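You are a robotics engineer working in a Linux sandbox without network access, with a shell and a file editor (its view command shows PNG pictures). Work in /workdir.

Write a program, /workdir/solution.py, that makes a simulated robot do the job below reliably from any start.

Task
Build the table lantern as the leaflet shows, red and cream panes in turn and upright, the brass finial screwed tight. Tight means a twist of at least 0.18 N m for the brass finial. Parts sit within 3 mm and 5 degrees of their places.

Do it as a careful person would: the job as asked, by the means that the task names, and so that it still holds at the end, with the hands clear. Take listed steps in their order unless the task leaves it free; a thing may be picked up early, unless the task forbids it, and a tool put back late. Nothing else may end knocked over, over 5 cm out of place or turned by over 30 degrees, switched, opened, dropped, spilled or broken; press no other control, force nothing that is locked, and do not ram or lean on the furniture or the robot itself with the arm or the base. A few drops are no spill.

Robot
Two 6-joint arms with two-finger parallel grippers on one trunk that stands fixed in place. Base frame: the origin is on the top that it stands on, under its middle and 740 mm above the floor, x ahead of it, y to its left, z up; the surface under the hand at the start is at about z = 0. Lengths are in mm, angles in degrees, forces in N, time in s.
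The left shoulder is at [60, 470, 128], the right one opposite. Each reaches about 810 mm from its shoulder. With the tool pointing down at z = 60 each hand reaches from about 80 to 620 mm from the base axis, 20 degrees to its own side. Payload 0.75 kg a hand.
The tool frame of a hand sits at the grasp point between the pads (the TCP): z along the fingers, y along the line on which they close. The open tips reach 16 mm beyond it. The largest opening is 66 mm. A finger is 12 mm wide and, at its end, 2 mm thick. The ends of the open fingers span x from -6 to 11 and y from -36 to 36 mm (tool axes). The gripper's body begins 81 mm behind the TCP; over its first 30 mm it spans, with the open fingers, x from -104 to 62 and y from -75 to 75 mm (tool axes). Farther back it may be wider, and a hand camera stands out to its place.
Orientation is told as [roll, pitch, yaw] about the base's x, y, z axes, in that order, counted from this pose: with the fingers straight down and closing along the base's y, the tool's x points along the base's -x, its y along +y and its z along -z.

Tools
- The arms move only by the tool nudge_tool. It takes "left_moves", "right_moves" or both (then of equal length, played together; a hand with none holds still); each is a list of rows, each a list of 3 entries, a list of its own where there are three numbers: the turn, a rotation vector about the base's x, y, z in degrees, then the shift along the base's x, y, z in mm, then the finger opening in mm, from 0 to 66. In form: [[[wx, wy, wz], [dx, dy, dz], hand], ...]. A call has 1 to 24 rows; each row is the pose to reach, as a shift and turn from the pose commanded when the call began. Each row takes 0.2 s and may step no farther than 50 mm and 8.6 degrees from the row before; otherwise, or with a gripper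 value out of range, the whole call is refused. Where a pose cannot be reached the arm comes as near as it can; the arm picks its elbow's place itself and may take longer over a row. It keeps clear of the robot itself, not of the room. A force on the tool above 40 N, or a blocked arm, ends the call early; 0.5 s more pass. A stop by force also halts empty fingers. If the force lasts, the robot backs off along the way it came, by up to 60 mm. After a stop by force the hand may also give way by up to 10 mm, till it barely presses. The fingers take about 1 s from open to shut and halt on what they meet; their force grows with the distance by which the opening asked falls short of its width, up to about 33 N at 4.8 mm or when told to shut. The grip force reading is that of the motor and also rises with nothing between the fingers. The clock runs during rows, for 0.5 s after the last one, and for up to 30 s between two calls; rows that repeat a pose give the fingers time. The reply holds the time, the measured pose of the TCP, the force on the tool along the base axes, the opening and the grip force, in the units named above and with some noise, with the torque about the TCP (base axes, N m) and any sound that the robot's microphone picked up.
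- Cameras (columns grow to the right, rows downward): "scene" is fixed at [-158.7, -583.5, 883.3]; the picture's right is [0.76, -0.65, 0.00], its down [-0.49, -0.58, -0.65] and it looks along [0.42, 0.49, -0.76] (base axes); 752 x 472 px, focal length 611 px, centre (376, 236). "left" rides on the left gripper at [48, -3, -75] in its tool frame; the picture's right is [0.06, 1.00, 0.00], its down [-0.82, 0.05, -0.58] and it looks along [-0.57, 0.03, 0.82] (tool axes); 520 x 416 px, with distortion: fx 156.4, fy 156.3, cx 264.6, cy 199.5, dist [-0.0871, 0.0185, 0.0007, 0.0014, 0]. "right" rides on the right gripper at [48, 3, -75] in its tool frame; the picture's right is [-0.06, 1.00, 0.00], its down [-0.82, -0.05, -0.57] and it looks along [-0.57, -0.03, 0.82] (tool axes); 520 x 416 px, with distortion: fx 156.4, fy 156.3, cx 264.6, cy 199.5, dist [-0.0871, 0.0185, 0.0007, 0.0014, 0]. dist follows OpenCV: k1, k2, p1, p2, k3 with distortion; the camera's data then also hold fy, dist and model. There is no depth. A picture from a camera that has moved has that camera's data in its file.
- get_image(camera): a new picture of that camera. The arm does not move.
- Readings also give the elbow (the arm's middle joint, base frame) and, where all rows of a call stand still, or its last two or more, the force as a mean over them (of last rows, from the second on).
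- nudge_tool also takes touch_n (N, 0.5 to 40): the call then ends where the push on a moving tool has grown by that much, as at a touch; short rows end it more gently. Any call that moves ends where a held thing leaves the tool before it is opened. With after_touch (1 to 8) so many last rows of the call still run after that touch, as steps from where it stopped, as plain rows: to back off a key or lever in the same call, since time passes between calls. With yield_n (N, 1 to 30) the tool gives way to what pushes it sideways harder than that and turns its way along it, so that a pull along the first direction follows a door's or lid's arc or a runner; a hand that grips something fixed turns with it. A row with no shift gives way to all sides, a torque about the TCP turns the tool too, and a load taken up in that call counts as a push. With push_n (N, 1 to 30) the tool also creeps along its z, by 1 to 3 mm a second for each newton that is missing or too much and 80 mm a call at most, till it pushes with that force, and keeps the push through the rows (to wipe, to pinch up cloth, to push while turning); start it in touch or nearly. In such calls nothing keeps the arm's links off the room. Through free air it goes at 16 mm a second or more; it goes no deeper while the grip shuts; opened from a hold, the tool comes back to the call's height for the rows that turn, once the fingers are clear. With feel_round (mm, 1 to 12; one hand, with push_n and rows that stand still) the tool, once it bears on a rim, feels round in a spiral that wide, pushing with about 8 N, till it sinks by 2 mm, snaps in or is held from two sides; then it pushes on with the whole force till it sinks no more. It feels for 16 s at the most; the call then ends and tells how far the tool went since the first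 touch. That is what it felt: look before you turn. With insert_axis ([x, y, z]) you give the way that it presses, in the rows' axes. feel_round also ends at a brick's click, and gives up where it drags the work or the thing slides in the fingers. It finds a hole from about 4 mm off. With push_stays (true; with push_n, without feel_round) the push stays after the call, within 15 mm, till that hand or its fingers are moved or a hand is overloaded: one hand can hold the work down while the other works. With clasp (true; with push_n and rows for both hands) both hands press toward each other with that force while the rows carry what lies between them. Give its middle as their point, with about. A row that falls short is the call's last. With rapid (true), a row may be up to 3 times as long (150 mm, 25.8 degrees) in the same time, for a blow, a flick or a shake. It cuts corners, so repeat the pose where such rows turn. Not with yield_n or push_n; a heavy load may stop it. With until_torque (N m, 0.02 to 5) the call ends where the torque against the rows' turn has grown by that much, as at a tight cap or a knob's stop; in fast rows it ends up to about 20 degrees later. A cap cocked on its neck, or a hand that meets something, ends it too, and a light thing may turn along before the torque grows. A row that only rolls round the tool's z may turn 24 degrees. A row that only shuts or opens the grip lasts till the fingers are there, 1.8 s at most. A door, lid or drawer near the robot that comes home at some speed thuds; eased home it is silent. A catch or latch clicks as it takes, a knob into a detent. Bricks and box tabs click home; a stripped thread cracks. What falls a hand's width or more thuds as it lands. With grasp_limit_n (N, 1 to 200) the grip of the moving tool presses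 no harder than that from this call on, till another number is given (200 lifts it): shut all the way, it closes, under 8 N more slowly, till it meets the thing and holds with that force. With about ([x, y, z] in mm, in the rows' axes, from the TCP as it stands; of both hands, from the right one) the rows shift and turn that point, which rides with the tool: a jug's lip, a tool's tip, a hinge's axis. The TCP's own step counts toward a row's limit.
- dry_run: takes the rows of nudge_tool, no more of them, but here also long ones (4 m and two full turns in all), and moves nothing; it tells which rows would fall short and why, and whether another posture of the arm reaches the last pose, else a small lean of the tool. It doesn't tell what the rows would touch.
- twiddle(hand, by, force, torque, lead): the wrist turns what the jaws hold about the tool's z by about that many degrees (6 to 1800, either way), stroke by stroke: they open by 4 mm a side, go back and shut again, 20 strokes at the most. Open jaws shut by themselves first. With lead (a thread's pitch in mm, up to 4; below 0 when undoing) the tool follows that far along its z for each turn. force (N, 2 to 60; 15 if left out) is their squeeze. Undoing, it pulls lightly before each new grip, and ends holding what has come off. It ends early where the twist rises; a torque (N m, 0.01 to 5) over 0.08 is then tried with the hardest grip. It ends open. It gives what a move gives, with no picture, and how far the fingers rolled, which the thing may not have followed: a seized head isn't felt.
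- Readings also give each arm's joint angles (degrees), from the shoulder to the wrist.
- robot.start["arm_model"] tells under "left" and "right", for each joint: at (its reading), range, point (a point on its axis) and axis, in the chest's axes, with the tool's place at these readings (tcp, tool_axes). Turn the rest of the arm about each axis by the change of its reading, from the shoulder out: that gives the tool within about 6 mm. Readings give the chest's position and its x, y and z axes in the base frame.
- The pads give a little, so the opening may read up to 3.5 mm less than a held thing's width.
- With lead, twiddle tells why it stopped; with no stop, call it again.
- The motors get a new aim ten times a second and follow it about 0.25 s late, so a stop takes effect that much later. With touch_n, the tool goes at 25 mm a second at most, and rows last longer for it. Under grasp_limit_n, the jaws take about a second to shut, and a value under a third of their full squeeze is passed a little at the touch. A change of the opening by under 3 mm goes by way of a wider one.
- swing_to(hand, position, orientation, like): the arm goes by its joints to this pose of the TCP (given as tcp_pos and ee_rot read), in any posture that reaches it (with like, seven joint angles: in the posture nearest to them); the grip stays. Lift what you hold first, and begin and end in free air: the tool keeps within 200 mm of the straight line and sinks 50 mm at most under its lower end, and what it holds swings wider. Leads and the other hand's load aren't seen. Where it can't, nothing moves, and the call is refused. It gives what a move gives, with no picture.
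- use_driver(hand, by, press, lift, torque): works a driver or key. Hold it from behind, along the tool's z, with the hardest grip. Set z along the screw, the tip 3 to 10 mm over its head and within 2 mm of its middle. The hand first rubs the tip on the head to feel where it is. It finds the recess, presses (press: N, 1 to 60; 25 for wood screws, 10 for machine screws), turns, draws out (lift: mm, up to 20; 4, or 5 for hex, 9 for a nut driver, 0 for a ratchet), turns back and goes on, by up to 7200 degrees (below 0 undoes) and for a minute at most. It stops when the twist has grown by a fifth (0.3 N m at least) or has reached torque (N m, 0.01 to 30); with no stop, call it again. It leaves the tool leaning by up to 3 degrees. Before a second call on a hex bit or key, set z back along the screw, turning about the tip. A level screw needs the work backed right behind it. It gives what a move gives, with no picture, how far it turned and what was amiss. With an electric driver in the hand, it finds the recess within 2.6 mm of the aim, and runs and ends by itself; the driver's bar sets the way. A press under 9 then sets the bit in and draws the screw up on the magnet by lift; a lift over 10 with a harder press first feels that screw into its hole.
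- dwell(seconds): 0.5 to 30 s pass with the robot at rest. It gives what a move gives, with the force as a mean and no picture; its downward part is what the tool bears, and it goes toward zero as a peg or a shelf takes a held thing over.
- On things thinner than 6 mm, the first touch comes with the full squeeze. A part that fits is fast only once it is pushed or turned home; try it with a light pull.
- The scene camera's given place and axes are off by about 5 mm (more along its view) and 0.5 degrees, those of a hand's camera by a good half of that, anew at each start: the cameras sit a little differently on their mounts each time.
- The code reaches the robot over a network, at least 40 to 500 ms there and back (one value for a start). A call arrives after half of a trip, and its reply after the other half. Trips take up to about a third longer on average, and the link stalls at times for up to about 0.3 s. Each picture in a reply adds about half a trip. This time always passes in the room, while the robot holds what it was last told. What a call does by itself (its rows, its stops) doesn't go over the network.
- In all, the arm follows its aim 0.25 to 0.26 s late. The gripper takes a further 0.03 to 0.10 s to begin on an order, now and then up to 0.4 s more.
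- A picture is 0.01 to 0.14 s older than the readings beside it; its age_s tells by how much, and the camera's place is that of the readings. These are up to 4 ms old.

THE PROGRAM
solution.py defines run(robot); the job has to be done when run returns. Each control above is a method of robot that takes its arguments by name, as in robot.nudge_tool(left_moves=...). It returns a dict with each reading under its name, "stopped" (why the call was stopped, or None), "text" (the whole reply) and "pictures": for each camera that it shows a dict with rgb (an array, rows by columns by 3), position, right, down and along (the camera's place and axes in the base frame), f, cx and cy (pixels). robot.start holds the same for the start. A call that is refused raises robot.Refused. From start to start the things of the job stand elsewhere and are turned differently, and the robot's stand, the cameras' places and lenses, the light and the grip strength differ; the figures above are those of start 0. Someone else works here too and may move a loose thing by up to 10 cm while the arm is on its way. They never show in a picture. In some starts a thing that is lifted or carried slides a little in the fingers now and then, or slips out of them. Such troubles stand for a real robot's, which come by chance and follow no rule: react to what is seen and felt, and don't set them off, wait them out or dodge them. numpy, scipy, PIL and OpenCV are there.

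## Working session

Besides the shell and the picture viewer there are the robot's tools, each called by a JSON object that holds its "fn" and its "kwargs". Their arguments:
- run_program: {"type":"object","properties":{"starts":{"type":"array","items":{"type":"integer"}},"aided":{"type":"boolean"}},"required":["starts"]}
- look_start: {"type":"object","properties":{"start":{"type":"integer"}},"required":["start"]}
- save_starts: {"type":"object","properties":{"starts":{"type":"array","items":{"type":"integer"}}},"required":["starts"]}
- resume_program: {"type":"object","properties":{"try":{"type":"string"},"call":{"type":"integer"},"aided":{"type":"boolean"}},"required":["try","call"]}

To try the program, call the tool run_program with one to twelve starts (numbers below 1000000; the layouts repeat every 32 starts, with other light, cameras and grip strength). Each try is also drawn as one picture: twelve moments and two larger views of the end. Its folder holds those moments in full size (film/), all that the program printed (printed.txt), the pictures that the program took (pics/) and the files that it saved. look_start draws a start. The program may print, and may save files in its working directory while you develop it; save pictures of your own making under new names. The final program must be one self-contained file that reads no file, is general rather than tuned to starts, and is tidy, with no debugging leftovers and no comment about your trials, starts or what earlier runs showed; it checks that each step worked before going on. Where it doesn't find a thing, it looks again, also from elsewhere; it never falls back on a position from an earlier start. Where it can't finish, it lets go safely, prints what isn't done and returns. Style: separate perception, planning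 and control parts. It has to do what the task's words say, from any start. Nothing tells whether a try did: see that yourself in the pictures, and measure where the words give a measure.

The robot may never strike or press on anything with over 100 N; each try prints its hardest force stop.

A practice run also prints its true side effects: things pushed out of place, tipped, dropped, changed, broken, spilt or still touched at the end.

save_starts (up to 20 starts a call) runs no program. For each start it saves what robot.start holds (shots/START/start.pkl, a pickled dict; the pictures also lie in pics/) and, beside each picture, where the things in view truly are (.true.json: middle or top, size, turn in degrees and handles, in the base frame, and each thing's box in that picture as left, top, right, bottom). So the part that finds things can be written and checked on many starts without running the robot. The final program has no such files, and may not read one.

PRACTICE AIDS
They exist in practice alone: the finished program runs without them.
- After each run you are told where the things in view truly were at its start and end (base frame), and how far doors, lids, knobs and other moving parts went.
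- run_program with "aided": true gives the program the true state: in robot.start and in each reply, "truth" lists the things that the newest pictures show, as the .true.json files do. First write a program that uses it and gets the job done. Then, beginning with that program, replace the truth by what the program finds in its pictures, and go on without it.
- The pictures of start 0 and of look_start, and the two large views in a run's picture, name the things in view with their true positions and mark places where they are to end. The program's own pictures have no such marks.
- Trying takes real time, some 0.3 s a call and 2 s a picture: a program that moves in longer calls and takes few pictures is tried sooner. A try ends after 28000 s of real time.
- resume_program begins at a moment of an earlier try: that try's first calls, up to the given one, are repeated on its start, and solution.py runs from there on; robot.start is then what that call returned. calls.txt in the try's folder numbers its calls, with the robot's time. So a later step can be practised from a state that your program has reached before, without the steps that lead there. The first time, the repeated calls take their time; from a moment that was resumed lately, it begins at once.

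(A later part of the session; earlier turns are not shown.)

```bash
cd /workdir; ls src dev; wc -l src/*; cat dev/build.py dev/harness.py dev/ex14.py dev/ex15.py
```

```text
dev:
bases.pkl
big.py
build.py
cal1.pkl
cal1.py
cal2.pkl
cal2.py
cal3.py
cal4.py
cal5.py
cal6.py
ed.py
ex10.py
ex11.py
ex12.py
ex13.py
ex14.py
ex15.py
ex8.py
ex9.py
exbase.py
exlib.py
fing.pkl
fing.py
geo.py
geo2.py
harness.py
inch.py
inch2.py
inch3.py
j10.py
j2.py
j3.py
j4.py
j5.py
j6.py
j7.py
j8.py
j9.py
joints.py
kin.py
lay.pkl
lay.py
lib.py
map.py
mont.py
moved.py
path.py
plot.py
resume.txt
show.py
simplan.py
slips.py
slips2.py
stack.py
stats.py
susp.py
t.py
t1.py
t2.py
t3.py
t4.py
t5.py
tfind.py
tq.py
tw.py

src:
00_head.py
10_geometry.py
15_chain.py
20_shapes.py
25_parts.py
27_hand.py
30_fit.py
35_calibration.py
45_bench.py
48_find.py
50_plan.py
60_arm.py
70_hands.py
72_fitting.py
73_screwing.py
75_scout.py
80_job.py
   12 src/00_head.py
   94 src/10_geometry.py
   44 src/15_chain.py
   99 src/20_shapes.py
  141 src/25_parts.py
   31 src/27_hand.py
  197 src/30_fit.py
   76 src/35_calibration.py
  127 src/45_bench.py
  132 src/48_find.py
  227 src/50_plan.py
  171 src/60_arm.py
  130 src/70_hands.py
   85 src/72_fitting.py
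   87 src/73_screwing.py
  100 src/75_scout.py
  116 src/80_job.py
 1869 total
"""build.py [extra files]: solution.py = src + extras"""
import sys,glob
t='\n\n\n'.join(open(f).read().strip('\n') for f in sorted(glob.glob('/workdir/src/*.py'))+sys.argv[1:])+'\n'
compile(t,'solution.py','exec');open('/workdir/solution.py','w').write(t);print(len(t.splitlines()),'lines')
import pickle as _pk, time as _t, builtins as _b, traceback as _tb, os as _os
np.set_printoptions(precision=2,suppress=True,linewidth=200)
class Logger:
    n=0;out=None
    def __init__(s,robot):
        s.r=robot;s.start=robot.start;s.Refused=robot.Refused;s.f=open('log.pkl','wb');Logger.out=open('out.txt','w');s.put('start',{},robot.start);s.t=0;Logger.me=s
    def put(s,name,k,r):
        r=dict(r);r['pictures']={c:{a:b for a,b in p.items() if a!='rgb'} for c,p in (r.get('pictures') or {}).items()}
        _pk.dump((name,k,r),s.f);s.f.flush()
    def __getattr__(s,name):
        def f(**k):
            r=getattr(s.r,name)(**k);Logger.n+=1;Logger.last=r;s.put(name,k,r);s.t=r.get('time_s',s.t)
            if r.get('stopped'): dbg('STOPPED',r['stopped'])
            for l in r['text'].split('\n'):
                if any(w in l.lower() for w in('sound','heard','microphone','short','reach')) : dbg('TEXT',l[:250])
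            return r
        return f
def dbg(*a):
    a=[round(float(x),2) if isinstance(x,(float,np.floating)) else x for x in a]
    _b.print(f'#{Logger.n} t{getattr(getattr(Logger,"me",None),"t",0):.0f}',*a,file=Logger.out,flush=True)
class Replay:
    class Refused(Exception): pass
    class End(BaseException): pass
    def __init__(s,run,stop=1e9):
        s.d=f'/workdir/runs/{run}';s.L=[];s.stop=stop;s.t=0;Logger.me=s;Logger.n=0
        with open(s.d+'/log.pkl','rb') as f:
            while True:
                try: s.L.append(_pk.load(f))
                except EOFError: break
        fs=sorted({int(f.split('_')[0]) for f in _os.listdir(s.d+'/pics') if f.endswith('.png')});s.no=dict(zip([i for i,l in enumerate(s.L) if l[2]['pictures']],fs))
        s.start=s.get(0)
    def get(s,i):
        r=dict(s.L[i][2]);r['pictures']={c:{**p,'rgb':cv2.imread(f'{s.d}/pics/{s.no[i]:03d}_{c}.png')[...,::-1]} for c,p in r['pictures'].items()};return r
    def __getattr__(s,name):
        def f(**k):
            Logger.n+=1
            if Logger.n>=len(s.L) or Logger.n>s.stop or s.L[Logger.n][0]!=name: raise Replay.End(Logger.n,name)
            r=s.get(Logger.n);s.t=r.get('time_s',s.t);return r
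        return f
KEPT=[]
def keep(view,fit):
    if Logger.out is not None and isinstance(Logger.me,Logger):
        with open('fits.pkl','ab') as f: _pk.dump((Logger.n,fit.edges.pixels.astype('f4'),fit.support.astype('f4')),f)
def fill(bench,lay,finial,base=None):
    T=lambda n:[level((*t['centre'][:2],t['foot_top_z'][0]),t['yaw']) for t in lay['things'] if n in t['name']]
    B=bench.things;B.append(Thing(BASE,level((*lay['base'],0),30) if base is None else base))
    for k,n in((CANDLE,'candle'),(SHADE,'shade'),(CROWN,'crown'),(ROOF,'roof')): B.append(Thing(k,T(n)[0]))
    B.append(Thing(FINIAL,level((*finial,0))))
    for rk,k,n in((POST_RACK,POST,'post'),(PANE_RACK,PANE,'pane')):
        P=T(n);l=carry(inverse(P[0]),[p[:3,3] for p in P]);r=Thing(rk,upright(P[0]@level((l.min(0)+l.max(0))/2)));B.append(r)
        for s in rk.seats:
            t=Thing(k,s,r);B.append(t)
            if k is PANE: t.colour='red' if min(norm((t.frame-p)[:2,3]) for p in T('red'))<9 else 'cream'
    bench.leaflet=np.array([max(t.frame[0,3] for t in B)+70,80,0])
def _names(): return {k:v for k,v in globals().items() if isinstance(v,(Kind,type)) and not k.startswith('_')}
def checkpoint(job,step):
    ids={id(v):k for k,v in _names().items()}
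    class P(_pk.Pickler):
        def persistent_id(s,o): return 'robot' if isinstance(o,(Logger,Replay)) else 'none' if isinstance(o,View) else ids.get(id(o))
    with open(f'ck{Logger.n}.pkl','wb') as f: P(f).dump((job,step,Logger.n))
    dbg('CHECKPOINT',step)
def restore(path,robot):
    class U(_pk.Unpickler):
        def persistent_load(s,k): return robot if k=='robot' else None if k=='none' else _names()[k]
    job,step,Logger.n=U(open(path,'rb')).load();job.bench.__dict__={**Bench([a.chain.shoulder for a in job.arms]).__dict__,**job.bench.__dict__};return job,step
JOB=[None]
def note_view(view):
    view.n=Logger.n
    if isinstance(Logger.me,Logger):
        with open('views.pkl','ab') as f: _pk.dump((Logger.n,view.pose,np.packbits(view.clear),[(t.kind.name,t.frame,getattr(t.holder,'hand',None)) for t in JOB[0].bench.things]),f)
def truth(thing):
    c=carry(thing.frame,thing.kind.height/2*Z);T=[t for t in Logger.last.get('truth') or [] if thing.kind.name in t['name']]
    if T: t=min(T,key=lambda t:norm(t['centre']-c));dbg('  TRUE',t['centre'],t['foot_top_z'],'tilt',t['tilt'],'yaw',t['yaw'],'mine',c,yaw_of(thing.frame))
def note_survey(shots):
    if isinstance(Logger.me,Logger): _pk.dump([(v.n,a.hand,q) for v,a,q in shots],open('survey.pkl' if not _os.path.exists('survey.pkl') else f'survey{Logger.n}.pkl','wb'))
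def main(robot):
    if 'arm_model' not in robot.start or robot.start['time_s']>1:
        job,step=restore(open('/workdir/dev/resume.txt').read().strip(),robot);JOB[0]=job
    else:
        JOB[0]=job=Job(robot);step=0
        for a in job.arms: a.reset_aim()
        job.scout.take_stock();checkpoint(job,0)
    for i in range(step,len(ORDER)+1):
        job.persist(job.add,ORDER[i-1]) if i else job.persist(job.set_out)
        checkpoint(job,i+1)
    for a in job.arms: job.hands.park(a)
def run(robot):
    robot=Logger(robot)
    try: main(robot)
    except Exception as e: dbg(_tb.format_exc());print('experiment ended early',e)
    import resource;dbg('MEM',resource.getrusage(0).ru_maxrss//1024,'CPU',_t.process_time())
def main(robot):
    job,step=restore(open('/workdir/dev/resume.txt').read().strip(),robot);JOB[0]=job
    thing=job.bench.one(FINIAL);arm=thing.holder;base=job.bench.one(BASE)
    for a in job.arms: a.cargo=None;a.aim_known=True
    arm.cargo=thing;thing.goal=base,inverse(base.frame)@thing.frame;job.hands.robot=robot
    arm._nudge([np.zeros(6)],grasp_limit_n=20)
    Screwing(job.hands,arm,thing).carry_out()
    job.hands.confirm(arm,thing);truth(thing)
def run(robot):
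    robot=Logger(robot)
    try: main(robot)
    except Exception as e: dbg(_tb.format_exc());print('experiment ended early',e)
```

```bash
cd /workdir; cat src/80_job.py src/75_scout.py src/73_screwing.py
```

```text
# ======================================================================================
# The job
# ======================================================================================

class Job:
    """The steps of the leaflet, and what is done when one of them goes wrong."""

    def __init__(self, robot):
        self.hands = Hands(robot)
        self.arms, self.bench, self.scout = self.hands.arms, self.hands.bench, Scout(self.hands)
        self.astray = []

    def _shift(self, thing, spots):
        """Stands a thing on the first of the spots that a hand can bring it to."""
        source = Access(self.arms, self.bench, thing, thing.frame)
        for spot in spots:
            transfer = plan_transfer(self.arms, thing.kind, source, Access(self.arms, self.bench, thing, spot))
            if transfer.cost < UNWORKABLE:
                dbg('SHIFT', thing.kind.name, spot[:2, 3], transfer.arm.hand, transfer.cost, 180 - tilt_of(transfer.grasp))  #DBG
                self.hands.take(thing, transfer)
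                self.hands.stand(transfer.arm, spot @ transfer.turn)
                return
        raise Trouble(f"no hand can move the {thing.kind.name}")

    def set_out(self):
        base, site = self.bench.one(BASE), plan_site(self.arms, self.bench)
        moving = norm(step_between(upright(base.frame), site)) > 0.1
        for kind, needed in SMALL.items():
            thing = self.bench.one(kind)
            if kind.shape.gaps(thing.frame, site[:3, 3]) - BASE.radius < needed and (moving or kind is FINIAL):
                self._shift(thing, plan_spots(self.arms, self.bench, thing, site))
        if moving:
            self._shift(base, [site])

    def _add(self, kind):
        base = self.bench.one(BASE)
        thing, seat, transfer = plan_next(self.arms, self.bench, kind)
        if transfer.cost >= UNWORKABLE and kind in SMALL:
            self._shift(thing, plan_spots(self.arms, self.bench, thing, base.frame))
            thing, seat, transfer = plan_next(self.arms, self.bench, kind)
        dbg('ADD', kind.name, thing.frame[:2, 3], (base.frame @ seat)[:2, 3], transfer.arm.hand, transfer.cost, 180 - tilt_of(transfer.grasp))  #DBG
        if transfer.cost >= UNWORKABLE:
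            raise Trouble(f"no hand can bring the {kind.name} to its place")
        arm, seat, overview = transfer.arm, seat @ transfer.turn, None
        anchor = self.bench.one({ROOF: CROWN, FINIAL: ROOF}.get(kind, BASE))
        if kind in COVERS:
            self.hands.travel(arm, raised(base.frame @ seat @ transfer.grasp, max(OVERHEAD[kind], 40)))
            self.hands.see(arm, anchor)
            overview = self.hands.overview()
        self.hands.take(thing, transfer)
        below = np.eye(4) if anchor is base else SEATS[anchor.kind][0] @ level(yaw=60 * round(yaw_of(anchor.seat) / 60))
        Fitting(self.hands, arm, anchor, inverse(below) @ seat).carry_out(overview)
        if kind is FINIAL:
            checkpoint(self, 99)  #DBG
            Screwing(self.hands, arm, thing).carry_out()
        else:
            self.hands.let_go(arm, *thing.goal)
        if not self.hands.confirm(arm, thing):
            raise Lost(f"the {kind.name} has not stayed in its place")
        dbg('LEFT', kind.name, step_between(seat, thing.seat)); truth(thing)  #DBG

    def add_all(self, kind):
        while any(thing.holder is not self.bench.one(BASE) for thing in self.bench.all(kind)):
            checkpoint(self, ORDER.index(kind) + 1)  #DBG
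            self._add(kind)

    def _trace(self, arm):
        """Finds out what has become of a cargo that has left the fingers."""
        thing = arm.cargo
        last = thing.frame
        near = [(holder, seat) for holder, seat in filter(None, (thing.origin, thing.goal))
                if holder and norm((holder.frame @ seat - last)[:2, 3]) < 8]
        self.hands.let_go(arm, *(near[0] if near else (None, upright(last))))
        if near and self.hands.confirm(arm, thing):
            return
        if thing.kind in SLIM:
            raise Lost(f"a {thing.kind.name} has fallen out of the fingers")
        thing.holder, thing.seat = None, upright(last)
        self.astray.append(thing)

    def _put_back(self, arm):
        holder, seat = arm.cargo.origin
        if holder:
            Fitting(self.hands, arm, holder, seat).carry_out()
            self.hands.let_go(arm, holder, seat)
        else:
            self.hands.stand(arm, upright(seat))

    def _recover(self):
        """Empties the hands, and finds the things that have gone astray."""
        for arm in self.arms:
            if arm.cargo and not arm.holds(arm.cargo.kind):
                self._trace(arm)
            if not arm.aim_known:
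                self.hands.rise(arm, 35)
        for arm in self.arms:
            if arm.cargo:
                self._put_back(arm)
        while self.astray:
            self.scout.find_again(self.astray[-1])
            self.astray.pop()

    def persist(self, step, *arguments):
        for attempt in itertools.count():
            try:
                self._recover()
                return step(*arguments)
            except Trouble as trouble:
                dbg('TROUBLE', trouble)  #DBG
                if attempt == 5:
                    raise
                if isinstance(trouble, Missing) and trouble.thing not in self.astray:
                    self.astray.append(trouble.thing)


ORDER = [CANDLE, SHADE, POST, PANE, CROWN, ROOF, FINIAL]
# ======================================================================================
# Control: looking round
# ======================================================================================

STATIONS = ((250, 50), (400, 130), (270, 240), (110, 200), (290, 430), (400, 380))  # For the left hand.
TOURS = ((250, 90), (225, 40), (270, 0))  # Height of the hand, and how far it is turned inward.


class Scout:
    """Finds the things with the hands' cameras."""

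    def __init__(self, hands):
        self.hands, self.arms, self.bench = hands, hands.arms, hands.bench

    def _tour(self, height, turn, near=None):
        """Views from all stations, or from the four nearest to a point."""
        stops = [(arm, np.array([x, arm.side * y, height])) for arm in self.arms for x, y in STATIONS[::arm.side]]
        if near is not None:
            farthest = sorted(norm(place - near) for _, place in stops)[3]
            stops = [(arm, place) for arm, place in stops if norm(place - near) <= farthest]
        shots = []
        for arm, place in stops:
            self.hands.travel(arm, pointing(place, -turn * arm.side))
            shots.append((arm.look(), arm, arm.joints))
        note_survey(shots)  #DBG
        return shots

    def _calibrate(self, arm, frame):
        """Corrects an arm's readings from three close views of the base; gives the base's frame, if seen."""
        facing, seen = heading(frame[:3, 3] - arm.chain.shoulder), 0
        for turn, height, tilt in ((0, 150, 10), (-70, 145, 0), (70, 145, 0)):
            place = frame[:3, 3] + polar(15, facing + turn, height) - polar(15, facing)
            self.hands.travel(arm, pointing(place, facing + turn, tilt))
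            view = arm.look()
            fit = seek(view, [(BASE.shape, np.eye(4))], [frame @ level(yaw=yaw) for yaw in (0, -7, 7)],
                       1.3 * ROUGH_SPREAD, 35)
            dbg('cal', fit.quality, fit.frame[:3, 3]); keep(view, fit)  #DBG
            if fit.quality > 0.45:
                sighting, seen = inverse(view.pose) @ fit.frame, seen + 1
                arm.calibration.learn(arm.joints, sighting, fit.covariance)
                frame = upright(arm.calibration.camera(arm.joints) @ sighting)
        return frame if seen >= 2 else None

    def _find_base(self, top):
        """Enters the base, and turns the arms' waists so that both arms agree on where it is."""
        base = Thing(BASE, np.eye(4))
        frames = [find(top, self.bench, base, rough=True)]
        for arm in self.arms[::-1]:
            if frames[-1] is not None:
                frames.append(self._calibrate(arm, frames[-1]))
        if frames[-1] is not None:
            _, right, left = frames
            swings = np.radians([arm.side * np.cross(Z, left[:3, 3] - arm.chain.shoulder) for arm in self.arms])
            turns = np.linalg.solve(swings @ swings.T + 3 * np.eye(2), swings @ (left - right)[:3, 3])
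            dbg('waists', turns)  #DBG
            if np.abs(turns).max() < 2.5:
                for arm, turn in zip(self.arms, turns):
                    arm.calibration.errors[0] += turn
                left = level(-turns[0] * swings[0]) @ left
            base.seat = left
            self.bench.things.append(base)

    def _enter(self, top, kind):
        """Enters a thing, with the parts that stand in it, if the views show it."""
        known, thing = self.bench.things, Thing(kind, np.eye(4))
        members = [Thing(POST if kind is POST_RACK else PANE, seat, thing) for seat in kind.seats]
        self.bench.things = [*known, thing, *members]
        thing.seat = find(top, self.bench, thing)
        if thing.seat is None or kind is PANE_RACK and not tell_colours(top.views, self.bench, members):
            self.bench.things = known

    def take_stock(self):
        for tour in TOURS:
            shots = self._tour(*tour)
            views = [view for view, _, _ in shots]
            if not self.bench.one(BASE):
                self._find_base(TopView(views))
            if self.bench.one(BASE):
                for view, arm, joints in shots:
                    view.pose = arm.calibration.camera(joints)
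                top = TopView(views)
                self.bench.leaflet = top.leaflet()
                for kind in LOOKS:
                    if not self.bench.one(kind):
                        self._enter(top, kind)
            lacking = [kind.name for kind in LOOKS if not self.bench.one(kind)]
            if not lacking:
                return
        raise Lost("not found on the table: " + ", ".join(lacking))

    def find_again(self, thing):
        """Looks for a thing that stands somewhere else now: first round its last place, then everywhere."""
        for tour, near in [(TOURS[0], thing.frame[:3, 3]), *((tour, None) for tour in TOURS[1:])]:
            frame = find(TopView([view for view, _, _ in self._tour(*tour, near)]), self.bench, thing)
            if frame is not None:
                turn = wrap(yaw_of(frame) - yaw_of(thing.frame), thing.kind.period)
                thing.seat = level(frame[:3, 3], yaw_of(thing.frame) + turn)
                dbg('FOUND AGAIN', thing.kind.name, frame[:2, 3])  #DBG
                return
        raise Lost(f"the {thing.kind.name} does not stand anywhere on the table")
# ======================================================================================
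# Control: screwing the finial down
# ======================================================================================

# Readings of the twist, in N m. They hold some 0.03 of the wrist's friction; from 0.3 on the posts give way.
TWIST_NEEDED, TWIST_WANTED = 0.215, 0.25


class Screwing:
    """Turns the finial, which sits on its stud, in long strokes of the wrist until it is tight."""

    def __init__(self, hands, arm, finial):
        self.hands, self.arm, self.finial = hands, arm, finial

    def _release(self):
        self.arm.cargo = None
        self.arm.relax()
        self.arm.grip(FINIAL.opening)

    def _grasp(self, pad):
        """Closes the fingers on the finial, with the wrist wound back."""
        def above(height):
            place = self.finial.frame[:3, 3] + (FINIAL.grip_height + height) * Z
            return pointing(place, heading(place - self.arm.chain.shoulder) + roll) @ level(-np.array(pad))

        roll = self.arm.chain.limits[5, 1] - 15
        if norm((above(0) - self.arm.tool)[:3, 3]) > 8:
            self.hands.travel(self.arm, above(30))
            self.hands.see(self.arm, self.finial)
            self.arm.move(above(25), above(2), pace=12)
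        else:
            self.arm.roll(self.arm.room_to_roll()[1], 15)
        self.hands.see(self.arm, self.finial)
        self.arm.settle(above(0), 0.7)
        self.arm.grip(0)
        if not self.arm.holds(FINIAL):
            self._release()
            raise Missing(self.finial)

    def _stroke(self):
        """Turns the finial as far as the wrist goes, and lets go; tells if it has met the roof."""
        start = self.arm.joints[5]
        self.arm.dip(3, keep_pressing=True)
        try:
            self.arm.roll(self.arm.room_to_roll()[0], 24, until_torque=0.1)
            snug = False
        except Halted:
            snug = True
        dbg('STROKE', start - self.arm.joints[5], self.arm.twist, self.arm.tool[:3, 3], self.finial.seat[:3, 3]); truth(self.finial)  #DBG
        self.finial.seat = raised(self.finial.seat, (self.arm.joints[5] - start) * PITCH / 360)
        self._release()
        if snug:
            self.hands.rise(self.arm, 35)
        return snug

    def _tighten(self):
        """Turns on in small steps, then eases off so that the posts stand straight again; gives the twist reached."""
        twists, reached = [0.0], 0.0
        while reached < TWIST_WANTED and twists[-1] > reached - 0.07 and len(twists) < 16:
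            self.arm.roll(3.5, 3)
            twists.append(self.arm.twist)
            reached = max(reached, np.mean(twists[-2:]))
        dbg('TIGHTEN', np.array(twists), self.arm.width); truth(self.finial)  #DBG
        for _ in range(5):
            self.arm.roll(-2.5, 2)
            dbg('  ease', self.arm.twist)  #DBG
            if self.arm.twist < 0:
                break
        self._release()
        return reached

    def carry_out(self):
        if self.arm.cargo:
            self.finial.holder, self.finial.seat = self.finial.goal
            self.arm.cargo = None
            self._stroke()
        snug, slips_left = False, 3
        for _ in range(20):
            self._grasp((2.5, 0, 10) if snug else FINIAL.pad)
            if not snug:
                snug = self._stroke()
                continue
            twist = self._tighten()
            snug, slips_left = twist > 0.1, slips_left - 1
            if twist >= TWIST_NEEDED or slips_left < 0:
                break
        self.hands.rise(self.arm, 55)
```

```bash
cd /workdir; cat src/70_hands.py src/72_fitting.py
```

```text
# ======================================================================================
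# Control: taking things and letting them go
# ======================================================================================

class Missing(Trouble):
    """A thing is not where it was."""

    def __init__(self, thing):
        super().__init__(f"the {thing.kind.name} is not where it was")
        self.thing = thing.holder or thing


class Hands:
    """Both arms. One works at a time, while the other waits at its own side."""

    def __init__(self, robot):
        self.robot, self.arms = robot, [Arm(robot, hand) for hand in ("left", "right")]
        self.bench, self.parked = Bench([arm.chain.shoulder for arm in self.arms]), set()

    def _other(self, arm):
        return self.arms[arm is self.arms[0]]

    def _go(self, arm, goal):
        skin = hand_skin(round(max(arm.width, arm.opening)))
        if arm.cargo:
            skin = np.vstack([skin, np.pad(carry(arm.cargo.seat, arm.cargo.kind.shape.skin), ((0, 0), (0, 1)))])
        arm.move(*plan_route(arm, goal, skin, Room(self.bench.obstacles(arm.cargo))))
        dbg('went', arm.hand, goal[:3, 3], step_between(goal, arm.tool))  #DBG

    def park(self, arm):
        if arm not in self.parked:
            self._go(arm, pointing(arm.chain.shoulder * (1, 0.95, 0) + (240, 0, 240), 0))
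            self.parked.add(arm)

    def travel(self, arm, goal):
        self.park(self._other(arm))
        self.parked.discard(arm)
        self._go(arm, goal)

    def rise(self, arm, height):
        arm.move(raised(arm.tool, height), pace=12)
        if not arm.aim_known:
            arm.reset_aim()

    def overview(self):
        return View(self.robot.get_image(camera="scene")["pictures"]["scene"])

    def see(self, arm, thing):
        """Measures where a thing is. One that doesn't show well is taken to sit where it did in its holder."""
        view = arm.look()
        if not self.bench.track(view, thing) and not self.bench.track(view, thing.holder or thing, span=22):
            raise Missing(thing)

    def watch(self, arm, anchor=None):
        """Measures how the cargo sits in the fingers, and where the thing is that it goes to."""
        if not arm.holds(arm.cargo.kind):
            raise Trouble(f"the {arm.cargo.kind.name} has left the fingers")
        view = arm.look()
        self.bench.track_held(view, arm.cargo)
        if anchor and not self.bench.track(view, anchor):
            raise Missing(anchor)

    def confirm(self, arm, thing):
        """Tells if a thing sits in its seat; looks from where the hand is, then from other sides."""
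        if self.bench.track(arm.look(), thing):
            return True
        top = thing.frame[:3, 3] + (thing.kind.height + 45) * Z
        for turn in (0, -60, 60):
            self.travel(arm, pointing(top, heading(top - arm.chain.shoulder) + turn))
            if self.bench.track(arm.look(), thing):
                return True
        return False

    def present(self, arm):
        """Holds the cargo up to the other hand's camera, which sees it from the side."""
        other, grasp = self._other(arm), inverse(arm.cargo.seat)
        tool = level(yaw=90 - heading(grasp[:3, 1])) @ grasp
        tool[:3, 3] = 240, 60 * arm.side, 255
        self.travel(arm, tool)
        self.parked.discard(other)
        other.opening = WIDE_OPEN
        self._go(other, pointing(arm.cargo.frame[:3, 3] + (0, 135 * other.side, 35), 90 * arm.side, 45))
        self.bench.track_side(other.look(), arm.cargo)
        truth(arm.cargo)  #DBG

    def take(self, thing, transfer):
        arm, kind = transfer.arm, thing.kind

        def above(height):
            return raised(thing.frame @ transfer.grasp, height)

        clear = kind.height - kind.grip_height + 25
        arm.opening = kind.opening
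        self.travel(arm, above(clear))
        self.see(arm, thing)
        arm.move(above(clear - 5), above(3 if kind.pad[2] > 8 else 0), pace=12)
        self.see(arm, thing)
        arm.settle(above(0), 0.9)
        drift = step_between(np.eye(4), inverse(arm.tool) @ above(0))
        arm.grip(0)
        dbg('GRASP', kind.name, drift, 'width', arm.width)  #DBG
        if not arm.holds(kind) or arm.width > kind.grip_width + 3:
            arm.grip(kind.opening)
            raise Missing(thing)
        thing.origin, thing.goal = (thing.holder, thing.seat), None
        thing.holder, thing.seat = arm, pose(drift[3:] * (1, 0, 1), drift[1] * Y) @ inverse(transfer.grasp)
        arm.cargo = thing
        arm.move(raised(arm.tool, 30), pace=6)
        self.watch(arm)

    def let_go(self, arm, holder, seat):
        thing, arm.cargo = arm.cargo, None
        thing.holder, thing.seat = holder, seat
        arm.relax()
        arm.grip(thing.kind.opening)
        self.rise(arm, thing.kind.height - thing.kind.grip_height + 25)

    def stand(self, arm, spot):
        """Stands the cargo on the table."""
        thing = arm.cargo
        self.travel(arm, raised(spot, 20) @ inverse(thing.seat))
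        self.watch(arm)
        arm.move(raised(spot, 4) @ inverse(thing.seat), pace=6)
        for _ in range(3):
            arm.dip(thing.frame[2, 3] + 3)
            dbg('stood', step_between(spot, thing.frame))  #DBG
            if thing.frame[2, 3] < 1.5:
                break
        self.let_go(arm, None, upright(thing.frame))
        self.see(arm, thing)
# ======================================================================================
# Control: fitting a part into its seat
# ======================================================================================

# Where a part is tried until it goes in, beside the place that the pictures tell: one list for each attempt.
NEAR_TAPS = [np.zeros(3), np.zeros(3), polar(1.3, 0), polar(1.3, 180)]
WIDE_TAPS = [polar(2.3, angle) for angle in (0, 180, 45, 225, 135, 315, 90, 270)]
ATTEMPTS = (NEAR_TAPS, [*NEAR_TAPS[1:], polar(1.3, 90), polar(1.3, 270)], [np.zeros(3), *WIDE_TAPS])


class Fitting:
    """Brings an arm's cargo into a seat, which is given in the frame of an anchor."""

    def __init__(self, hands, arm, anchor, seat):
        self.hands, self.arm, self.anchor, self.seat = hands, arm, anchor, seat
        self.thing, self.kind, self.root = arm.cargo, arm.cargo.kind, anchor.holder or anchor
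        self.thing.goal = self.root, inverse(self.root.frame) @ anchor.frame @ seat

    def _above(self, height, aside=(0, 0, 0)):
        return raised(level(aside) @ self.anchor.frame @ self.seat, height) @ inverse(self.thing.seat)

    def _offset(self):
        return self.thing.frame[:3, 3] - (self.anchor.frame @ self.seat)[:3, 3]

    def _watch(self):
        self.hands.watch(self.arm, None if self.kind in COVERS else self.anchor)

    def _lane(self):
        """Where, beside its seat, the part goes down. For a pane there is little room between the posts."""
        if self.kind is not PANE or self.anchor.kind is not BASE:
            return np.zeros(3)
        inward = -unit(self.anchor.frame[:3, :2] @ self.seat[:2, 3])
        return min((18 * inward, -22 * inward),
                   key=lambda aside: strain(self.arm, self._above(60, aside)) + aside @ inward / 100)

    def _approach(self, overview):
        lane, entry = self._lane(), self.kind.entry
        self.hands.travel(self.arm, self._above(OVERHEAD[self.kind], lane))
        self._watch()
        if overview and not self.hands.bench.has_stayed(self.root, overview, self.hands.overview()):
            raise Missing(self.root)
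        if self.kind in SLIM:
            self.arm.move(self._above(OVERHEAD[self.kind] - 4, lane), self._above(entry + 18, lane), pace=16)
            self._watch()
        self.arm.move(self._above(self._offset()[2] - 3, lane), self._above(entry + 8), self._above(entry + 4), pace=8)
        self._watch()

    def _enter(self, taps):
        """Lowers the part lightly at one place after another; tells if it has gone in."""
        entry = self.kind.entry
        for tap in carry(level(yaw=yaw_of(self.arm.tool)), taps):
            self.arm.settle(self._above(entry, tap), 0.55, hover=3.5)
            before = self._offset()  #DBG
            self.arm.dip(self._offset()[2] - entry + 5)
            self._watch()
            dbg('TAP', self.kind.name, tap[:2], before, step_between(self.anchor.frame @ self.seat, self.thing.frame)); truth(self.thing)  #DBG
            if self._offset()[2] < entry - 2.3:
                return True
            self.arm.dip(-4)
        return False

    def _push_home(self):
        """Tells if the part has come to rest at the height of its seat."""
        self.arm.move(self._above(-1, self._offset() * (1, 1, 0)), pace=3)
        for _ in range(2):
            if self._offset()[2] > 1.5 or self.kind in COVERS:
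                self.arm.dip(5)
            self._watch()
            dbg('SEATED', self.kind.name, step_between(self.anchor.frame @ self.seat, self.thing.frame)); truth(self.thing)  #DBG
            if self._offset()[2] < 2.2:
                return self._offset()[2] > -2.5 or self.kind not in COVERS
        return False

    def carry_out(self, overview=None):
        """Leaves the part seated and still in the fingers. An overview shows where the anchor was measured."""
        for taps in ATTEMPTS:
            self._approach(overview)
            if self._enter(taps) and self._push_home():
                return
            clear, lane = self.kind.entry + 18, self._lane()
            self.arm.move(self._above(clear - 8, self._offset() * (1, 1, 0)), self._above(clear, lane),
                          self._above(OVERHEAD[self.kind], lane), pace=10)
            if self.kind in SLIM:
                self.hands.present(self.arm)
        raise Trouble(f"the {self.kind.name} does not go into its place")
```

```bash
cd /workdir; cat src/00_head.py src/10_geometry.py src/15_chain.py src/20_shapes.py src/25_parts.py src/27_hand.py
```

```text
"""Builds the table lantern: candle, shade, six posts, six panes, crown frame, roof and finial.

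Lengths are in mm and angles in degrees. A pose is a 4 x 4 matrix.
"""
import functools
import itertools
from dataclasses import dataclass

import cv2
import numpy as np

cv2.setNumThreads(1)
# ======================================================================================
# Geometry
# ======================================================================================

X, Y, Z = np.eye(3)
FINGERS_DOWN = np.diag([-1.0, 1.0, -1.0, 1.0])
norm = np.linalg.norm


def unit(v):
    v = np.asarray(v, float)
    return v / np.maximum(norm(v, axis=-1, keepdims=True), 1e-12)


def wrap(angle, period=360.0):
    return (angle + period / 2) % period - period / 2


def heading(v):
    return float(np.degrees(np.arctan2(v[1], v[0])))


def polar(radius, angle, z=0.0):
    return np.array([radius * np.cos(np.radians(angle)), radius * np.sin(np.radians(angle)), z])


def rotation(vector):
    return cv2.Rodrigues(np.radians(np.asarray(vector, float)))[0]


def rotation_vector(matrix):
    return np.degrees(cv2.Rodrigues(np.ascontiguousarray(matrix[:3, :3]))[0].ravel())


def pose(position=(0, 0, 0), turn=(0, 0, 0)):
    matrix = np.eye(4)
    matrix[:3, :3] = rotation(turn)
    matrix[:3, 3] = position
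    return matrix


def level(position=(0, 0, 0), yaw=0.0):
    return pose(position, (0, 0, yaw))


def raised(frame, height):
    return level((0, 0, height)) @ frame


def inverse(frame):
    matrix = np.eye(4)
    matrix[:3, :3] = frame[:3, :3].T
    matrix[:3, 3] = -frame[:3, :3].T @ frame[:3, 3]
    return matrix


def carry(frame, points):
    return np.asarray(points, float) @ frame[:3, :3].T + frame[:3, 3]


def nudged(frame, step):
    """The frame turned about its own origin by step[:3] and shifted by step[3:], in the outer axes."""
    matrix = frame.copy()
    matrix[:3, :3] = rotation(step[:3]) @ frame[:3, :3]
    matrix[:3, 3] += step[3:]
    return matrix


def step_between(start, end):
    """The step for which nudged(start, step) is end."""
    return np.r_[rotation_vector(end[:3, :3] @ start[:3, :3].T), end[:3, 3] - start[:3, 3]]


def yaw_of(frame):
    return heading(frame[:3, 0])


def tilt_of(frame):
    return float(np.degrees(np.arccos(np.clip(frame[2, 2], -1, 1))))


def turn_onto(a, b):
    """The smallest rotation vector that takes direction a to direction b."""
    axis = np.cross(a, b)
    return unit(axis) * np.degrees(np.arctan2(norm(axis), np.dot(a, b)))


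def upright(frame, z=0.0):
    return level((*frame[:2, 3], z), yaw_of(frame))


def pointing(position, yaw, tilt=0.0):
    """A tool pose with the fingers down, then tilted to point along yaw."""
    return level(position, yaw) @ pose(turn=-tilt * Y) @ FINGERS_DOWN


class Chain:
    """The kinematics of one arm: waist, shoulder, elbow, forearm roll, wrist pitch and tool roll."""

    JOINTS = [0, 1, 3, 4, 5, 6]

    def __init__(self, start, hand):
        model = start["arm_model"][hand]
        shoulder, elbow, wrist = np.array(model["point"])[[1, 3, 5]]
        self.shoulder = shoulder + start["chest position"]
        self.upper, self.fore, self.hand = norm(elbow - shoulder), norm(wrist - elbow), norm(model["tcp"] - wrist)
        outward = (elbow - shoulder) @ polar(1, heading(wrist - shoulder))
        self.crook = heading([elbow[2] - shoulder[2], outward]) - model["at"][1]
        self.limits = np.array(model["range"])[self.JOINTS]

    def forward(self, joints):
        waist = rotation(-joints[0] * Z)
        forearm = waist @ rotation((joints[1] + joints[2]) * Y)
        tool = np.eye(4)
        tool[:3, :3] = forearm @ rotation(-joints[3] * Z) @ rotation(joints[4] * Y) @ rotation(-joints[5] * Z)
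        elbow = self.shoulder + self.upper * waist @ rotation((joints[1] + self.crook) * Y)[:, 2]
        tool[:3, 3] = elbow + self.fore * forearm[:, 2] + self.hand * tool[:3, 2]
        return tool

    def solve(self, tool):
        """The joint angles, elbow up, for this pose; the arm is stretched toward a pose out of reach."""
        wrist = tool[:3, 3] - self.hand * tool[:3, 2] - self.shoulder
        a, b = self.upper, self.fore
        span = np.clip(norm(wrist), abs(a - b) + 1, a + b)
        lift, bend = np.degrees(np.arccos(np.clip([(a * a + span * span - b * b) / (2 * a * span),
                                                   (span * span - a * a - b * b) / (2 * a * b)], -1, 1)))
        waist = -heading(wrist)
        shoulder = heading([wrist[2], norm(wrist[:2])]) - lift - self.crook
        elbow = bend + self.crook
        rest = (rotation(-waist * Z) @ rotation((shoulder + elbow) * Y)).T @ tool[:3, :3]
        return np.array([waist, shoulder, elbow, -heading(rest[:, 2]), tilt_of(rest),
                         -heading([-rest[2, 0], rest[2, 1]])])

    def slopes(self, joints, point):
        """How a point that rides with the tool turns and shifts for one degree of each joint."""
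        here = self.forward(joints) @ level(point)
        return np.column_stack([step_between(here, self.forward(joints + 0.1 * e) @ level(point)) / 0.1
                                for e in np.eye(6)])
# ======================================================================================
# Perception: models of the parts
# ======================================================================================

FACES = 14


def hexagon(radius, z):
    return np.array([polar(radius, a, z) for a in range(0, 360, 60)])


def rectangle(length, width, z):
    return np.array([(sx * length / 2, sy * width / 2, z) for sx, sy in ((1, 1), (-1, 1), (-1, -1), (1, -1))])


class Shape:
    """A part as a camera sees it: samples along its edges, and convex solids that hide them.

    A sample is a point, its stretch of edge and a shade. Seen from above, outlines run anticlockwise;
    the shade is 1 where the inside is the darker side, -1 where it is the lighter, 0 for either.
    """

    def __init__(self):
        self.fixed = np.zeros((0, 7))
        self.girths = np.zeros((0, 5))
        self.solids = np.zeros((0, FACES, 4))
        self.skin = np.zeros((0, 3))

    def _add(self, points, tangents, shade):
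        self.fixed = np.vstack([self.fixed, np.c_[points, tangents, np.full(len(points), shade)]])
        return self

    def line(self, a, b, count, shade=0):
        a, b = np.asarray(a, float), np.asarray(b, float)
        share = (np.arange(count)[:, None] + 0.75) / (count + 0.5)
        return self._add(a + share * (b - a), np.tile((b - a) / count, (count, 1)), shade)

    def outline(self, corners, counts, shade=0):
        for a, b, count in zip(corners, np.roll(corners, -1, 0), np.resize(counts, len(corners))):
            self.line(a, b, count, shade)
        return self

    def circle(self, centre, radius, count, shade=0):
        spokes = np.array([polar(1, a) for a in np.arange(count) * 360 / count])
        return self._add(centre + radius * spokes, np.cross(Z, spokes) * 2 * np.pi * radius / count, shade)

    def flank(self, low, high, count, shade=0):
        """The outline of a cone round the z axis between two (radius, z) pairs."""
        share = (np.arange(count)[:, None] + 0.75) / (count + 0.5)
        rings = np.array(low) + share * np.subtract(high, low)
        wider, taller = np.subtract(high, low)
        rest = np.tile([wider / taller, taller / count, shade], (count, 1))
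        self.girths = np.vstack([self.girths, np.c_[rings, rest]])
        return self

    def prism(self, corners, bottom, inset=0.3):
        """A solid that reaches from a level convex outline down to z = bottom."""
        normals = unit(np.cross(np.roll(corners, -1, 0) - corners, Z))
        planes = np.vstack([np.c_[normals, (normals * corners).sum(1)], [*Z, corners[0][2]], [*-Z, -bottom]])
        planes[:, 3] -= inset
        self.solids = np.concatenate([self.solids, np.resize(planes, (1, FACES, 4))])
        rim = np.vstack([np.linspace(a, b, 1 + int(norm(b - a) / 14), endpoint=False)
                         for a, b in zip(corners, np.roll(corners, -1, 0))])
        heights = np.linspace(bottom, corners[0][2], 2 + int((corners[0][2] - bottom) / 40))
        self.skin = np.vstack([self.skin, *(rim * (1, 1, 0) + z * Z for z in heights)])
        return self

    def drum(self, radius, bottom, top):
        return self.prism(np.array([polar(radius, a, top) for a in range(0, 360, 30)]), bottom)

    def samples(self, eye):
        """All samples for a camera at this place in the part's own frame."""
        if not len(self.girths):
            return self.fixed
        radius, z, slope, rise, shade = self.girths.T
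        cosine = (radius + slope * (eye[2] - z)) / max(np.hypot(eye[0], eye[1]), 1e-6)
        found = [self.fixed]
        for side in (1, -1):
            angle = np.arctan2(eye[1], eye[0]) + side * np.arccos(np.clip(cosine, -1, 1))
            c, s = np.cos(angle), np.sin(angle)
            tangents = side * rise[:, None] * np.c_[slope * c, slope * s, np.ones_like(c)]
            found.append(np.c_[radius * c, radius * s, z, tangents, shade][np.abs(cosine) < 0.95])
        return np.vstack(found)

    def gaps(self, frame, points):
        """The distances on the table from many points to the first solid, with the part at this frame."""
        sides = self.solids[0][self.solids[0][:, 2] == 0]
        return (carry(inverse(upright(frame)), points) @ sides[:, :3].T - sides[:, 3]).max(-1)

    def hides(self, eye, points):
        """Which of the points lie behind the solids, all in the part's own frame."""
        if not len(self.solids):
            return np.zeros(len(points), bool)
        room = (self.solids[..., 3] - self.solids[..., :3] @ eye)[..., None]
        rate = self.solids[..., :3] @ (points - eye).T + 1e-9
        crossing = room / rate
        enter = np.where(rate < 0, crossing, 0).max(1)
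        leave = np.where(rate > 0, crossing, 1).min(1)
        return (np.maximum(enter, 0) < np.minimum(leave, 1)).any(0)
WIDE_OPEN = 66.0
DECK = 24.0
RACK_TOP = 20.0
SOCKET = 14.0
POST_CIRCLE = 70.0
POST_SHOULDER = 104.5


def hole_frame(index):
    return level(polar(POST_CIRCLE, 60 * index, DECK))


def slot_frame(index):
    return level(polar(POST_CIRCLE * np.sqrt(0.75), 60 * index + 30, DECK), 60 * index + 120)


def base_shape():
    shape = Shape().outline(hexagon(88.9, DECK), 16).prism(hexagon(88.9, DECK), 0).prism(hexagon(93.5, 8), 0)
    shape.outline(hexagon(93.6, 8.9), 7).outline(hexagon(91.25, 11.6), 7, 1)
    for index in range(6):
        shape.circle(hole_frame(index)[:3, 3], 4.8, 10, 1)
        shape.outline(carry(slot_frame(index), rectangle(54, 5.4, 0)), [10, 1], 1)
    return shape.circle((DECK + 8) * Z, 21.7, 24).circle((DECK + 8) * Z, 18.7, 24)


def candle_shape():
    shape = Shape().circle(38 * Z, 18, 30).circle(0 * Z, 18, 24).flank((18, 0), (18, 38), 8).drum(18, 0, 38)
    return shape.flank((2, 39), (3.8, 44), 2).circle(44 * Z, 3.8, 10).flank((3.8, 44), (0.3, 56), 4).drum(1, 38, 56)


def shade_shape():
    shape = Shape().circle(66 * Z, 26, 36).circle(66 * Z, 23.5, 30).circle(0 * Z, 26, 24)
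    return shape.flank((26, 0), (26, 66), 10).drum(26, 0, 66)


def post_shape():
    shape = Shape().flank((7.2, SOCKET), (7.2, POST_SHOULDER), 10).drum(7.3, SOCKET, POST_SHOULDER)
    shape.circle(POST_SHOULDER * Z, 7.2, 20).circle(SOCKET * Z, 7.2, 18).circle(POST_SHOULDER * Z, 4.1, 12)
    return shape.flank((4.1, POST_SHOULDER), (4.1, 109), 2).flank((4.1, 109), (1.2, 114), 2).drum(3.2, 0, 112)


def pane_shape():
    shape = Shape().outline(rectangle(52.5, 5, 104), [12, 2]).outline(rectangle(52.5, 3, 0), [10, 1])
    shape.prism(rectangle(52.5, 5, 104), 0.5)
    for corner in rectangle(52.5, 5, 0):
        shape.line(corner, corner + 104 * Z, 8)
    for corner in rectangle(44, 5, 0):
        shape.line(corner + 20 * Z, corner + 88 * Z, 6).line(corner + 88 * Z, corner * Y + 88 * Z, 4)
    return shape


def crown_shape():
    shape = Shape().outline(hexagon(82.4, 10), 10).outline(hexagon(82.4, 0), 8).outline(hexagon(57.8, 10), 6)
    for angle in range(0, 360, 60):
        shape.circle(polar(POST_CIRCLE, angle, 10), 4.2, 10)
    shape.flank((8, 12), (8, 46), 6).circle(46 * Z, 8, 14).circle(10 * Z, 8, 12).flank((2.8, 47), (2.8, 56), 3)
    return shape.prism(hexagon(82.4, 10), 0).drum(8, 10, 46).drum(2.8, 46, 58)


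def roof_shape():
    shape = Shape().outline(hexagon(99, 9), 14).circle(42 * Z, 15, 20).circle(42 * Z, 8.5, 14).circle(33 * Z, 15, 16)
    for angle in range(0, 360, 60):
        for side in (1.3, -1.3):
            eave, knee, top = carry(level(yaw=angle), [(99, side, 10.3), (60, side, 16.6), (15.5, side, 35.2)])
            shape.line(eave, knee, 4).line(knee, top, 4)
    return shape.prism(hexagon(99, 9), 0).prism(hexagon(57, 15), 0).prism(hexagon(34, 24), 0).drum(15, 33, 42)


def finial_shape():
    shape = Shape().circle(14.3 * Z, 13, 24).circle(0 * Z, 13, 24).circle(26.3 * Z, 8.5, 14)
    shape.flank((13, 0), (13, 14.3), 3).flank((13, 14.3), (6, 21), 3).flank((6, 23), (8.5, 26.3), 2)
    shape.flank((8.5, 26.3), (6, 32), 2).flank((6, 32), (0.5, 37), 3)
    return shape.drum(13, 0, 14.3).drum(7, 21, 30).drum(1, 30, 37)


def rack_shape(length, width):
    top = rectangle(length, width, RACK_TOP)
    return Shape().outline(top, 12).outline(rectangle(length, width, 0), 8).prism(top, 0)


@dataclass(eq=False)
class Kind:
    """A sort of thing and how it is handled."""

    name: str
    shape: Shape
    radius: float
    height: float
    period: float  # It looks the same after a turn by this angle.
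    grip_height: float = 0
    grip_width: float = 0
    pad: tuple = (4, 0, 6)  # The point of the tool that goes to the grip height on the thing's axis.
    opening: float = WIDE_OPEN
    weight: float = 0  # In N.
    entry: float = 0  # How far above its seat it first meets what guides it there.
    seats: tuple = ()


def rack_seats(columns, rows):
    return tuple(level((x, y, RACK_TOP - SOCKET)) for x in columns for y in rows)


ROUND = 15
FINGERTIP = (4.5, 0, 11)
BASE = Kind("base", base_shape(), 94, 32, 60, 29.5, 43.5, FINGERTIP, weight=4.2)
CANDLE = Kind("candle", candle_shape(), 18, 56, ROUND, 27, 36, opening=56, weight=0.3, entry=8)
SHADE = Kind("shade", shade_shape(), 26, 66, ROUND, 55, 52, weight=0.3, entry=8)
POST = Kind("post", post_shape(), 7.5, 114, ROUND, 93, 14.5, opening=30, entry=SOCKET)
PANE = Kind("pane", pane_shape(), 27, 104, 180, 95, 5, opening=20, entry=SOCKET)
CROWN = Kind("crown frame", crown_shape(), 83, 58, 60, 33, 16, opening=36, weight=1.0, entry=9.5)
ROOF = Kind("roof", roof_shape(), 99, 42, 60, 38.5, 30, FINGERTIP, opening=48, weight=1.0, entry=8)
FINIAL = Kind("finial", finial_shape(), 13, 37, ROUND, 7.5, 26, (0, 0, 11), opening=46, weight=0.4, entry=5)
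POST_RACK = Kind("post rack", rack_shape(130, 90), 79, RACK_TOP, 180, seats=rack_seats((-45, 0, 45), (-25, 25)))
PANE_RACK = Kind("pane rack", rack_shape(145, 145), 103, RACK_TOP, 180, seats=rack_seats((-35, 35), (-52, 0, 52)))
LEAFLET = Shape().prism(rectangle(200, 480, 330) + 95 * X, -100)
SLIM = (POST, PANE)
COVERS = (CROWN, ROOF)  # In the fingers, these hide the lantern from the hand's camera.
PANE_COLOURS = ("red", "cream")
# The small things, with the room that each needs beside the base in order to be picked up when its turn comes.
SMALL = {CANDLE: 15, SHADE: 15, FINIAL: 75}

# Where the parts belong, in the base's frame.
SEATS = {CANDLE: [level(DECK * Z)], SHADE: [level(DECK * Z)],
         POST: [raised(hole_frame(index), -SOCKET) for index in range(6)],
         PANE: [raised(slot_frame(index), -SOCKET) for index in range(6)],
         CROWN: [level(114.5 * Z)], ROOF: [level(120 * Z)], FINIAL: [level(167.3 * Z)]}
# From how far above its seat a part comes straight down, clear of what is there already.
OVERHEAD = {CANDLE: 26, SHADE: 72, POST: 130, PANE: 130, CROWN: 28, ROOF: 65, FINIAL: 25}
THREAD, PITCH = 5.3, 1.0  # From its seat on the stud, the finial screws down by this much.


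class Thing:
    """One thing on the table, or seated in another."""

    def __init__(self, kind, seat, holder=None):
        self.kind, self.seat, self.holder, self.colour = kind, seat, holder, None
        self.origin = self.goal = None  # While it is carried: (holder, seat) from where and to where.

    @property
    def frame(self):
        return self.seat if self.holder is None else self.holder.frame @ self.seat
# Edges of one finger in the tool frame, with y counted outward from its pad: front, tip, back, window.
FINGER_EDGES = np.array([[(9.27, 3.38, 12.21), (19.82, 26.44, -40.84)], [(9.17, -0.1, 15.0), (1.48, -0.1, 15.21)],
                         [(-2.84, 0.45, 10.21), (-26.44, 6.97, -54.81)], [(8.18, 4.53, -30.59), (11.16, 6.39, -46.7)],
                         [(18.54, 7.44, -56.24), (5.98, 7.27, -56.32)]])


def finger_edges(width, side):
    return (FINGER_EDGES + width / 2 * Y) * (1, side, 1)


def fingers_shape(width):
    shape = Shape()
    for a, b in np.vstack([finger_edges(width, 1), finger_edges(width, -1)]):
        shape.line(a, b, 14)
    return shape


@functools.cache
def hand_skin(opening):
    """Points on the gripper in the tool frame, each with the room that it needs round it."""
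    points = []
    for z in range(15, -70, -6):
        back, front = max(1.5 - 0.8 * (15 - z), -3 - 0.36 * (10 - z)), 9.2 + 0.2 * (15 - z)
        for y in (opening / 2, opening / 2 + 2 + 0.43 * min(15 - z, 58)):
            across = np.linspace(back, front, 2 + int((front - back) / 10))
            points += [(x, side * y, z, 0.06 * (15 - z)) for x in across for side in (1, -1)]
    for low, high in (((-104, -75, -111), (62, 75, -81)), ((-125, -40, -160), (45, 40, -95)),
                      ((30, -24, -110), (80, 24, -64))):
        axes = [np.linspace(a, b, 2 + int((b - a) / step)) for a, b, step in zip(low, high, (17, 17, 35))]
        points += [(x, y, z, 8) for x in axes[0] for y in axes[1] for z in axes[2]]
    return np.array(points, float)
```

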